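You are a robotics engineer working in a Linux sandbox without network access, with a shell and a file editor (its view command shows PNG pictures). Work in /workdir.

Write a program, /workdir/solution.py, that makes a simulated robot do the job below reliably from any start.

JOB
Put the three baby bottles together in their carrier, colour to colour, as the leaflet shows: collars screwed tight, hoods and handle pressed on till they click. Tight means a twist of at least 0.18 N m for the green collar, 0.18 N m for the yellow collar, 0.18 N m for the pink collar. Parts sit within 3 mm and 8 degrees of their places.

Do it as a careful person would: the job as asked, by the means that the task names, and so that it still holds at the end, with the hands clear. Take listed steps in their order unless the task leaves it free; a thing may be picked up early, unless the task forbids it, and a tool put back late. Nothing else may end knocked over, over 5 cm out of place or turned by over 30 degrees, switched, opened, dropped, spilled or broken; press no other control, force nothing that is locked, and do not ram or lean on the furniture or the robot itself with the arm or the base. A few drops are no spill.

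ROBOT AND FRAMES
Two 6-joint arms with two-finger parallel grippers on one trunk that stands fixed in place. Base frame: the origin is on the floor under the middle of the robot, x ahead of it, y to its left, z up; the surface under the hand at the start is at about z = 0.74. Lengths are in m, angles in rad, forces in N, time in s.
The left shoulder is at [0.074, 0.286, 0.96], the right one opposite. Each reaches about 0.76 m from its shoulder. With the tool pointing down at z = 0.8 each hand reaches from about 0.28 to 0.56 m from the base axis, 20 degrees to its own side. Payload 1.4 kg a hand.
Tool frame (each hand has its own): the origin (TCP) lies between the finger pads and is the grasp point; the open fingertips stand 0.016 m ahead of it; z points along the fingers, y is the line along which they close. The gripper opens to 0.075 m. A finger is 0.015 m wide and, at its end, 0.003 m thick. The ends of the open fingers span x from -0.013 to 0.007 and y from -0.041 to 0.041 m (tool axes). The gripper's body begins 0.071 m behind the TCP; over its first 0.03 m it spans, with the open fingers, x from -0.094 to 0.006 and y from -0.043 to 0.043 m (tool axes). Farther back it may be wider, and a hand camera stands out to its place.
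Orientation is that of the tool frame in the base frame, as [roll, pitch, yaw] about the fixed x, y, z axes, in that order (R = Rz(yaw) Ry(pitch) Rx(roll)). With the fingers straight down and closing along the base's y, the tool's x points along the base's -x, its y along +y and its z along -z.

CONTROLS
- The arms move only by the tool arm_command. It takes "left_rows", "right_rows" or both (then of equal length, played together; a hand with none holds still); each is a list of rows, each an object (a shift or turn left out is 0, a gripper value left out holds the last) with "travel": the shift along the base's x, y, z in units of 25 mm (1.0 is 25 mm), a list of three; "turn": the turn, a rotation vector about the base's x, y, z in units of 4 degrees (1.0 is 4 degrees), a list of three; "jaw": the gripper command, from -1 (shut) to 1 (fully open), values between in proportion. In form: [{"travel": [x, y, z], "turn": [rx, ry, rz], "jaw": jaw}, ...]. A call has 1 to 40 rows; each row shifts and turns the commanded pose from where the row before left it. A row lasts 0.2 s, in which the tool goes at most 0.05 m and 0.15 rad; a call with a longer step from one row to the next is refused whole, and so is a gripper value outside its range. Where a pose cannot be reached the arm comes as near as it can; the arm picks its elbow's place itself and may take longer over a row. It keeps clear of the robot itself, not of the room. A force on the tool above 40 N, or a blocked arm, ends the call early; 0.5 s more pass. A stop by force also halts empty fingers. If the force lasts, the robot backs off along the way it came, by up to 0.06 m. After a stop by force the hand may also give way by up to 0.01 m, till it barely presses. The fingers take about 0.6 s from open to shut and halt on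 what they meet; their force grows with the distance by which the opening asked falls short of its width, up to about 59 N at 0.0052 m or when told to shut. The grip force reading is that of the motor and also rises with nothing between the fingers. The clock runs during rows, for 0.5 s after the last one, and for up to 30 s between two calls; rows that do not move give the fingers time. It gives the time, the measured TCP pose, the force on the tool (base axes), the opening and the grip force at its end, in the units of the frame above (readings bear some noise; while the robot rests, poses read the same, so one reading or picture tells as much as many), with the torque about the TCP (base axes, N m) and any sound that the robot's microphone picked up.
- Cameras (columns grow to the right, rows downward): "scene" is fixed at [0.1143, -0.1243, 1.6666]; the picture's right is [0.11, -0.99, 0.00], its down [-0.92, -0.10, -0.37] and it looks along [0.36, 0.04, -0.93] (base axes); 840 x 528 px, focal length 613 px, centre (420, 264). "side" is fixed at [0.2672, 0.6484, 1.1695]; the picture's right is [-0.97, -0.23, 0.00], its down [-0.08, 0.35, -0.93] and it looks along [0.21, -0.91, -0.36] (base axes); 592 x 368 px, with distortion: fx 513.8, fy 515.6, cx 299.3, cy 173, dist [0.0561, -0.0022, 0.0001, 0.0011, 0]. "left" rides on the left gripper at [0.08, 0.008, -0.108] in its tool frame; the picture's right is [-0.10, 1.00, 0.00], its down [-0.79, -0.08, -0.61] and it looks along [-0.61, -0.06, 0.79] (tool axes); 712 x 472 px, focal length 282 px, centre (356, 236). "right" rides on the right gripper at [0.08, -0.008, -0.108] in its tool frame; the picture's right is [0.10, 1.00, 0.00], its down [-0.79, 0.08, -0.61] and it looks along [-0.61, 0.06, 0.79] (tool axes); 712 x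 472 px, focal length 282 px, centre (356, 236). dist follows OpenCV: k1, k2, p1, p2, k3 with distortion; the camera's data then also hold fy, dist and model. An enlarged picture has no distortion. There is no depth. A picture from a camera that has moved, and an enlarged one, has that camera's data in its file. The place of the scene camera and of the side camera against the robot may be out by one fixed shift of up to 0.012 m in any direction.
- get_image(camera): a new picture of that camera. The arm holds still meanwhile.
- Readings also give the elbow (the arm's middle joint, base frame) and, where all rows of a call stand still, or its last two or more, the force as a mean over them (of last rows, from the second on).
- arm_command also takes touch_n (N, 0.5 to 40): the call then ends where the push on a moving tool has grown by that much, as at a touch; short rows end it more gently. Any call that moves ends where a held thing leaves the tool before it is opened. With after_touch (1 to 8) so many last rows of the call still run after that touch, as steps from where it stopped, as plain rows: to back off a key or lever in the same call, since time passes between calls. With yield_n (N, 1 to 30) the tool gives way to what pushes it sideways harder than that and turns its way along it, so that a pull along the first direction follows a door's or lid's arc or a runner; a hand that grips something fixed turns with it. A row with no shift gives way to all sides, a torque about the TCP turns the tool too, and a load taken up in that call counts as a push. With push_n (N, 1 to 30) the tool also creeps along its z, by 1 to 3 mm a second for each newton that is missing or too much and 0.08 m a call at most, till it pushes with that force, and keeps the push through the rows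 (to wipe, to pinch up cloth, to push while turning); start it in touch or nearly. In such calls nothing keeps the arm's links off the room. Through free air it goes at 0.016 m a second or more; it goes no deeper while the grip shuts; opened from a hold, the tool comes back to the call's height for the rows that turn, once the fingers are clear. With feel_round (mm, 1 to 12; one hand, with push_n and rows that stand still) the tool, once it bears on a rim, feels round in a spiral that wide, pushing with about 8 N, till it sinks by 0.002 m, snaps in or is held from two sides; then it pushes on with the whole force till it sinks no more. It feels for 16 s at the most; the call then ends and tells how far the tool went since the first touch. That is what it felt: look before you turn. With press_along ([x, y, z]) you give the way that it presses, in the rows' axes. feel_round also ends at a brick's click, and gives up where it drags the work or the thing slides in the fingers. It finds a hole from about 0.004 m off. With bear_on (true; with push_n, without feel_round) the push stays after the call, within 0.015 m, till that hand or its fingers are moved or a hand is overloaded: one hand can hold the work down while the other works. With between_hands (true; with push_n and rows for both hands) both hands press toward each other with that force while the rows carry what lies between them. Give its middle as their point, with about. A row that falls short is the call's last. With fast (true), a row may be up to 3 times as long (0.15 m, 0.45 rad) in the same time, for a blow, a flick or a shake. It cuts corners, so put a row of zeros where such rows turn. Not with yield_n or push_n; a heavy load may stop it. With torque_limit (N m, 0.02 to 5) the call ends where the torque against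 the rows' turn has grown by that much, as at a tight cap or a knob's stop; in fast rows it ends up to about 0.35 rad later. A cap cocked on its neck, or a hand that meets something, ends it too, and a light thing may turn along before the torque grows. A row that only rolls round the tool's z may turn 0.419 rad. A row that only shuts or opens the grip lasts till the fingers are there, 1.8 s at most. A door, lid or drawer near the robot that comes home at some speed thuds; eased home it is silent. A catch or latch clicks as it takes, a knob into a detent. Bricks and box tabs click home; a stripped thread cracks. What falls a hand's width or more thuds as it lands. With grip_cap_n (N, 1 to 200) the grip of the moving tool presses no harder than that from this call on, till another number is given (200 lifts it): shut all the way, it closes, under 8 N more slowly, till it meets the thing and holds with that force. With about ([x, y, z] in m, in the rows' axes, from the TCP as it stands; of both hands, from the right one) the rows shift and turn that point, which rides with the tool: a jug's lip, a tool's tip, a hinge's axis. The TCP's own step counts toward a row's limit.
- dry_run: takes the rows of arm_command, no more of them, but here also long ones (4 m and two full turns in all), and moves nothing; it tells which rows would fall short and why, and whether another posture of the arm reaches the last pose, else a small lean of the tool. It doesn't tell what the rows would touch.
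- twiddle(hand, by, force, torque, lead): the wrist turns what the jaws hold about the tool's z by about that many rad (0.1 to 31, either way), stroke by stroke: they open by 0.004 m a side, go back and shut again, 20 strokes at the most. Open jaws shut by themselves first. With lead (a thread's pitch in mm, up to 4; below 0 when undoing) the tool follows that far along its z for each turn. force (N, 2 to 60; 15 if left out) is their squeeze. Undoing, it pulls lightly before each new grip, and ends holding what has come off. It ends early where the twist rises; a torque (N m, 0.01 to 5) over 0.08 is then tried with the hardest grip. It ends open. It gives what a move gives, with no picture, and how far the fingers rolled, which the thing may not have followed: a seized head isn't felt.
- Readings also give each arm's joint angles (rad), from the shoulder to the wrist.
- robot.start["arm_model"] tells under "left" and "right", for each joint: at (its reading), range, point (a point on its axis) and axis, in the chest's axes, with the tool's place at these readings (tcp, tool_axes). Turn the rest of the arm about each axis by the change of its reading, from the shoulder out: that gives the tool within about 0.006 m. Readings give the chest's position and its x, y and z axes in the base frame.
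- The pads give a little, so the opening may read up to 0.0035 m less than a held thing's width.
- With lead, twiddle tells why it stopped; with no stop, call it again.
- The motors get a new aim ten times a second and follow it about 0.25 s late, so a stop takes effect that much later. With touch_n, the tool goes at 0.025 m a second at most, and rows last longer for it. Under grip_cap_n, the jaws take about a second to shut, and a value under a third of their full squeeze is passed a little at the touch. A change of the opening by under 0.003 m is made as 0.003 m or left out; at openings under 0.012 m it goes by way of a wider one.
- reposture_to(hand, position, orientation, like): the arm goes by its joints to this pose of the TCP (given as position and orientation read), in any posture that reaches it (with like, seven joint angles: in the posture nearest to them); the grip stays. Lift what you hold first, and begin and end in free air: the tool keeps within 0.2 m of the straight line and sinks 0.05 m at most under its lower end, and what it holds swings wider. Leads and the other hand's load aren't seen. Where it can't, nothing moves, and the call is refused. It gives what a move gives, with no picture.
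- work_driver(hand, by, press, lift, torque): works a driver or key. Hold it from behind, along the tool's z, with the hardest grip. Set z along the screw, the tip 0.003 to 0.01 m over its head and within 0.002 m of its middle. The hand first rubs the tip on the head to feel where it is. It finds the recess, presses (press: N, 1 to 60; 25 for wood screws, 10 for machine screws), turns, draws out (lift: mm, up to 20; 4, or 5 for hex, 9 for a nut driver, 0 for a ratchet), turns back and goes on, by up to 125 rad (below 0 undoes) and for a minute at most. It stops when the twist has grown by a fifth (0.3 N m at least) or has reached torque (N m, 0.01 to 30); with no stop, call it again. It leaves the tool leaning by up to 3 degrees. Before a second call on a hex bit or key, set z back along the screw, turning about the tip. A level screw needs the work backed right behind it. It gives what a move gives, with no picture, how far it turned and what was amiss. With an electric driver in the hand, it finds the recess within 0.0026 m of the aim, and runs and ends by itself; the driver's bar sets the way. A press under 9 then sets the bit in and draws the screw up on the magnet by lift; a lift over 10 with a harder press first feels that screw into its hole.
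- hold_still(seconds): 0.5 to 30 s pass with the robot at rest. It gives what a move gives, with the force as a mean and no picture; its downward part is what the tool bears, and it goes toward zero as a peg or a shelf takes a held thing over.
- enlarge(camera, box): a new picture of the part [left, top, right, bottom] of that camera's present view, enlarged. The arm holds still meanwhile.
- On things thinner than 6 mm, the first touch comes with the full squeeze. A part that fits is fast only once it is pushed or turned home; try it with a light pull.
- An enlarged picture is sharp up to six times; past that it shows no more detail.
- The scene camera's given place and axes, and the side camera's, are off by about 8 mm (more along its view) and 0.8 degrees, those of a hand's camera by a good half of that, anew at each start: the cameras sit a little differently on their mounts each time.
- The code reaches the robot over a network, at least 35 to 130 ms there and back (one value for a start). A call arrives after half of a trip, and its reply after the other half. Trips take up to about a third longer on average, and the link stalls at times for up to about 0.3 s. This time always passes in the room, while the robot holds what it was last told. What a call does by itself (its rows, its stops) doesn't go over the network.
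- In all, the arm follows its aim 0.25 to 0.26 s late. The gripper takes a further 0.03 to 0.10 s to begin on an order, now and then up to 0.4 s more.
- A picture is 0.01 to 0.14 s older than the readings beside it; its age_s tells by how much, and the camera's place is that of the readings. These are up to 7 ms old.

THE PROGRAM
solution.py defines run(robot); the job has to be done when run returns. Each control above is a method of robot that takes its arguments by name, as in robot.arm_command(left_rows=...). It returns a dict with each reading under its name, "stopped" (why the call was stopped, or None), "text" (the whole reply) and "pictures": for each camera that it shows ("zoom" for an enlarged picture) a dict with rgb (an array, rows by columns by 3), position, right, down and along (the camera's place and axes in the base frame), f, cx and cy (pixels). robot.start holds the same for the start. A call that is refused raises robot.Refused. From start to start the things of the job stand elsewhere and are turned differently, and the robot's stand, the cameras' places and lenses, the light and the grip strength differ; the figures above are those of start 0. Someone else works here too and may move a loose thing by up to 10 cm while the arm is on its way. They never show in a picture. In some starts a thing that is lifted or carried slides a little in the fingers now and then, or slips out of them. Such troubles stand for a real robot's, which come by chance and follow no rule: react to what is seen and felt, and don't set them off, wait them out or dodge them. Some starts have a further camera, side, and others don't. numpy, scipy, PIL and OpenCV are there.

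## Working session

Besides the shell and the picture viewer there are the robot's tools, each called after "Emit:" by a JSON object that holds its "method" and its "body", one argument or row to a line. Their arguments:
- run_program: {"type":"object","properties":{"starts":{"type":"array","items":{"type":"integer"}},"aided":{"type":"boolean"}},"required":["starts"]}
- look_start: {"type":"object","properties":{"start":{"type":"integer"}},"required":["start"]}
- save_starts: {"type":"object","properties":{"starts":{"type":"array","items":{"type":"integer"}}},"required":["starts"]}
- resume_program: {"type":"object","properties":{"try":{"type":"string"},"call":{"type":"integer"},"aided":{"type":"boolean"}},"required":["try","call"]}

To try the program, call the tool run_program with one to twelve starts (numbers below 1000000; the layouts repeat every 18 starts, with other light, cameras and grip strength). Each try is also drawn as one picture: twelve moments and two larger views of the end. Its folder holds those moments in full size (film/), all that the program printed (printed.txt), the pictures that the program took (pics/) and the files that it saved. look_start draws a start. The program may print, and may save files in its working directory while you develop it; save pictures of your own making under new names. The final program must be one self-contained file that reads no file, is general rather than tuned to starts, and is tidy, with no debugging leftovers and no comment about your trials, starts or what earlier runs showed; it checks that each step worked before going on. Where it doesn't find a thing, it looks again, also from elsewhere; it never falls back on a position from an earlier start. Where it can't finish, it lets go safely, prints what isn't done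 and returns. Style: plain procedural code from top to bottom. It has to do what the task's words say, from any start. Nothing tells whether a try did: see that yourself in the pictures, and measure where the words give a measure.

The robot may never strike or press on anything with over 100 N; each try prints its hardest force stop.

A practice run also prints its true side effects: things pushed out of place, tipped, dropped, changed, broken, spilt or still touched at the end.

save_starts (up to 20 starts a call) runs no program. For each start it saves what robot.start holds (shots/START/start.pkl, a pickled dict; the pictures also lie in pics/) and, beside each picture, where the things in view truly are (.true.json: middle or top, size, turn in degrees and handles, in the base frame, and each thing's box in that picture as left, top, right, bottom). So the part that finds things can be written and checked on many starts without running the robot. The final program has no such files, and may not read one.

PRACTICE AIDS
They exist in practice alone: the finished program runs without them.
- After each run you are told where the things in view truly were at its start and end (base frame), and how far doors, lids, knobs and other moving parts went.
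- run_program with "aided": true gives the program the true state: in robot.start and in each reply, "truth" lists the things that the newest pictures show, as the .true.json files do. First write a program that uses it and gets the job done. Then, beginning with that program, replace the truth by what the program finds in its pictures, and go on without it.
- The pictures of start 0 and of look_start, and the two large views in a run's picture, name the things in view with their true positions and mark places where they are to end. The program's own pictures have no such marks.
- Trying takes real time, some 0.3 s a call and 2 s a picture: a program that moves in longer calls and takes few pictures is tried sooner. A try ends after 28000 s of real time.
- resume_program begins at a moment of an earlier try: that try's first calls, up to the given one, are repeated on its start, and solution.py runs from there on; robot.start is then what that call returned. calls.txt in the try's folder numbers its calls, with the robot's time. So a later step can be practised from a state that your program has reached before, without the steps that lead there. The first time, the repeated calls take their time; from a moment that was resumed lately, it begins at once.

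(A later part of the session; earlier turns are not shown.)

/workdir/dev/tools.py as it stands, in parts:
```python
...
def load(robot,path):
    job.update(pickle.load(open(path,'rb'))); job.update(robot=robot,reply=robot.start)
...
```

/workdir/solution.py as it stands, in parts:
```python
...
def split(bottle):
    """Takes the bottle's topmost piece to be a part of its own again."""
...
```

View /workdir/view/a.png

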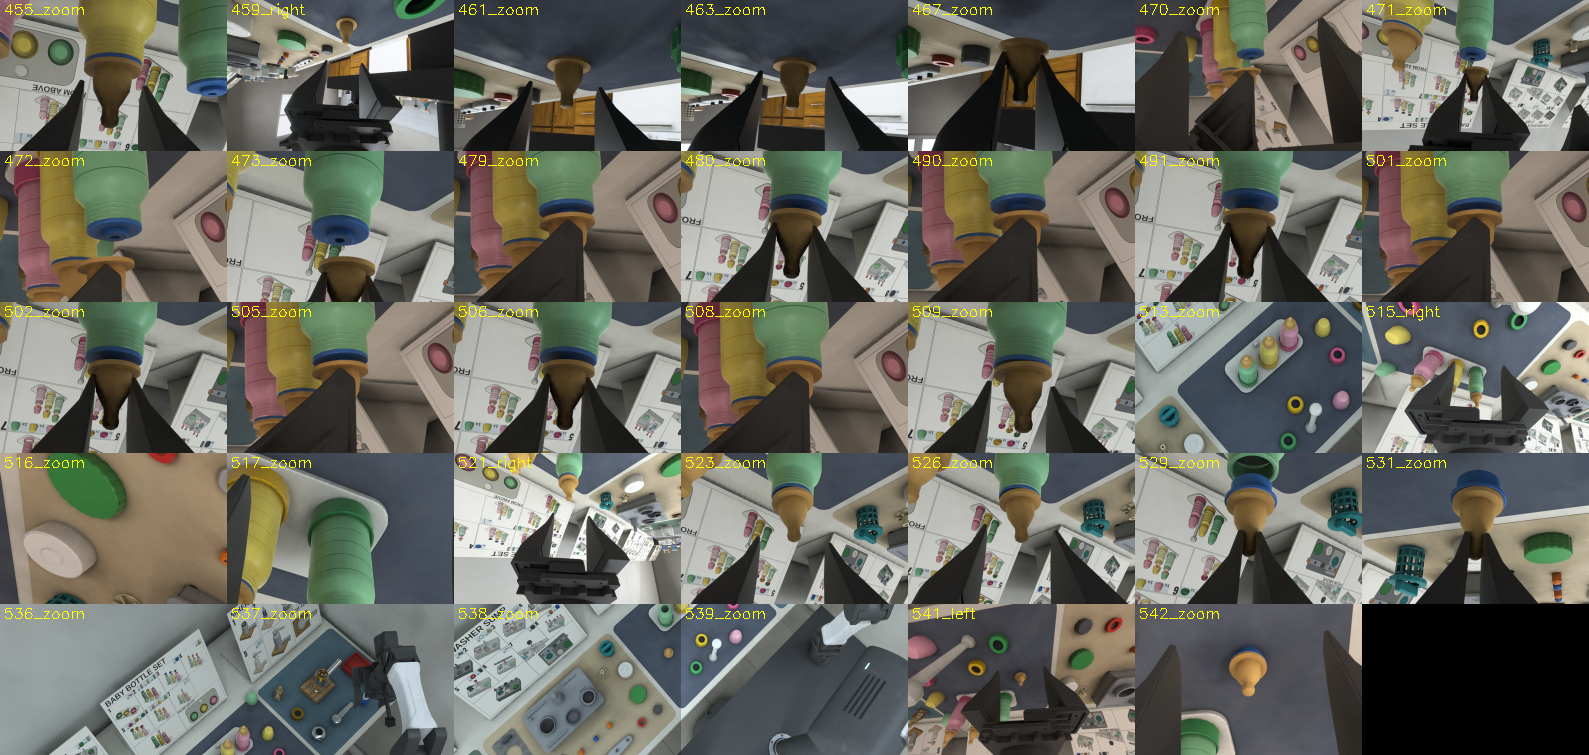

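```bash
cd /workdir; cmp solution.py final_063.py && echo same; python3 - <<'E'
import glob,json,numpy as np
for s in (3613,3617,3628):
    fs=sorted(glob.glob(f'runs/063_start{s}/pics/*.json'),key=lambda f:int(f.split('/')[-1].split('_')[0]))
    n=[int(f.split('/')[-1].split('_')[0]) for f in fs if json.load(open(f)).get('position',[0,0,0])[2]>1.5]
    print(s,n)
E
```

```text
same
3613 [0, 1, 6, 7, 8, 9, 27, 28, 29, 30, 508, 514, 515, 516, 517, 1329, 1335, 1341]
3617 [0, 1, 6, 8, 9, 10, 28, 29, 30, 31, 1222, 1223, 1224, 1225, 1287, 1294, 1300]
3628 [0, 1, 6, 8, 9, 10, 397, 398, 399, 400, 1035, 1041, 1042, 1043, 1044, 1272, 1279, 1285]
```

```bash
cd /workdir; python3 - <<'E'
import glob,cv2,numpy as np,os
rows=[]
for s,n in ((3613,508),(3617,1222),(3628,397),(3628,1035)):
    fs=sorted(glob.glob(f'runs/063_start{s}/pics/*.png'),key=lambda f:int(f.split('/')[-1].split('_')[0]))
    k=[int(f.split('/')[-1].split('_')[0]) for f in fs]; i=k.index(n)
    after=[j for j in range(i,len(k)) if k[j]>=n+(11 if n in(508,1035) else 5)][:2]
    ims=[]
    for j in [i-9,i-7,i-5,i-3,i-2,i-1]+after:
        im=cv2.resize(cv2.imread(fs[j]),(236,170),interpolation=cv2.INTER_AREA); cv2.putText(im,f'{s} {k[j]}',(3,14),0,.45,(0,255,255),1); ims.append(im)
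    rows.append(np.hstack(ims))
cv2.imwrite('view/a.png',np.vstack(rows))
E
```

```text
(no output)
```

View /workdir/view/a.png

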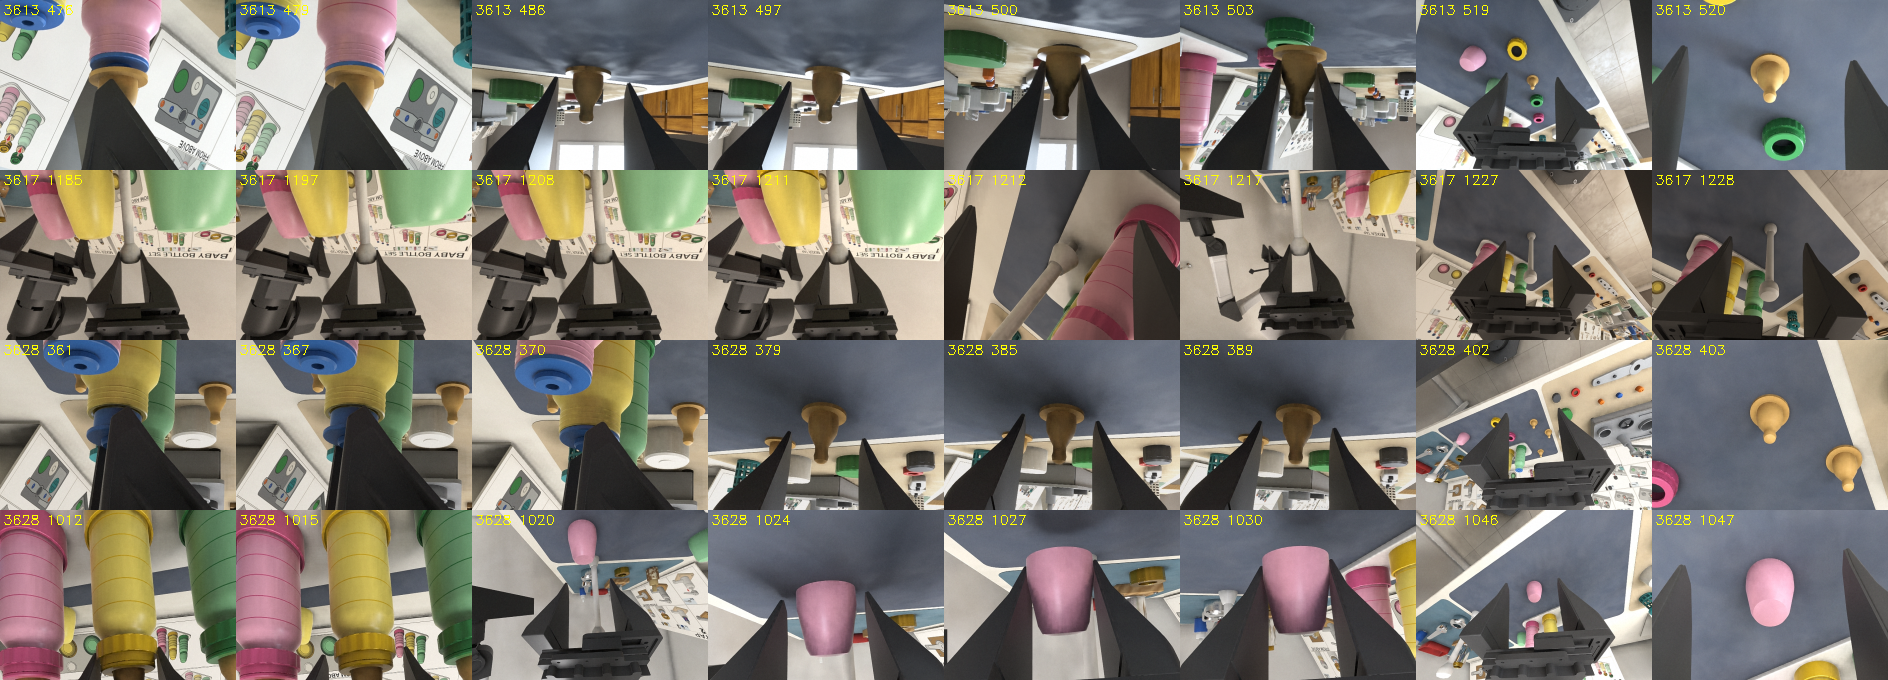

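```bash
cd /workdir && cmp solution.py final_063.py && echo same && python3 -c "import ast;ast.parse(open('solution.py').read());print('parses')" && wc -l solution.py && grep -n -i -E "open\(|truth|pickle|imwrite|\.save\(" solution.py | head
```

```text
same
parses
2599 solution.py
```

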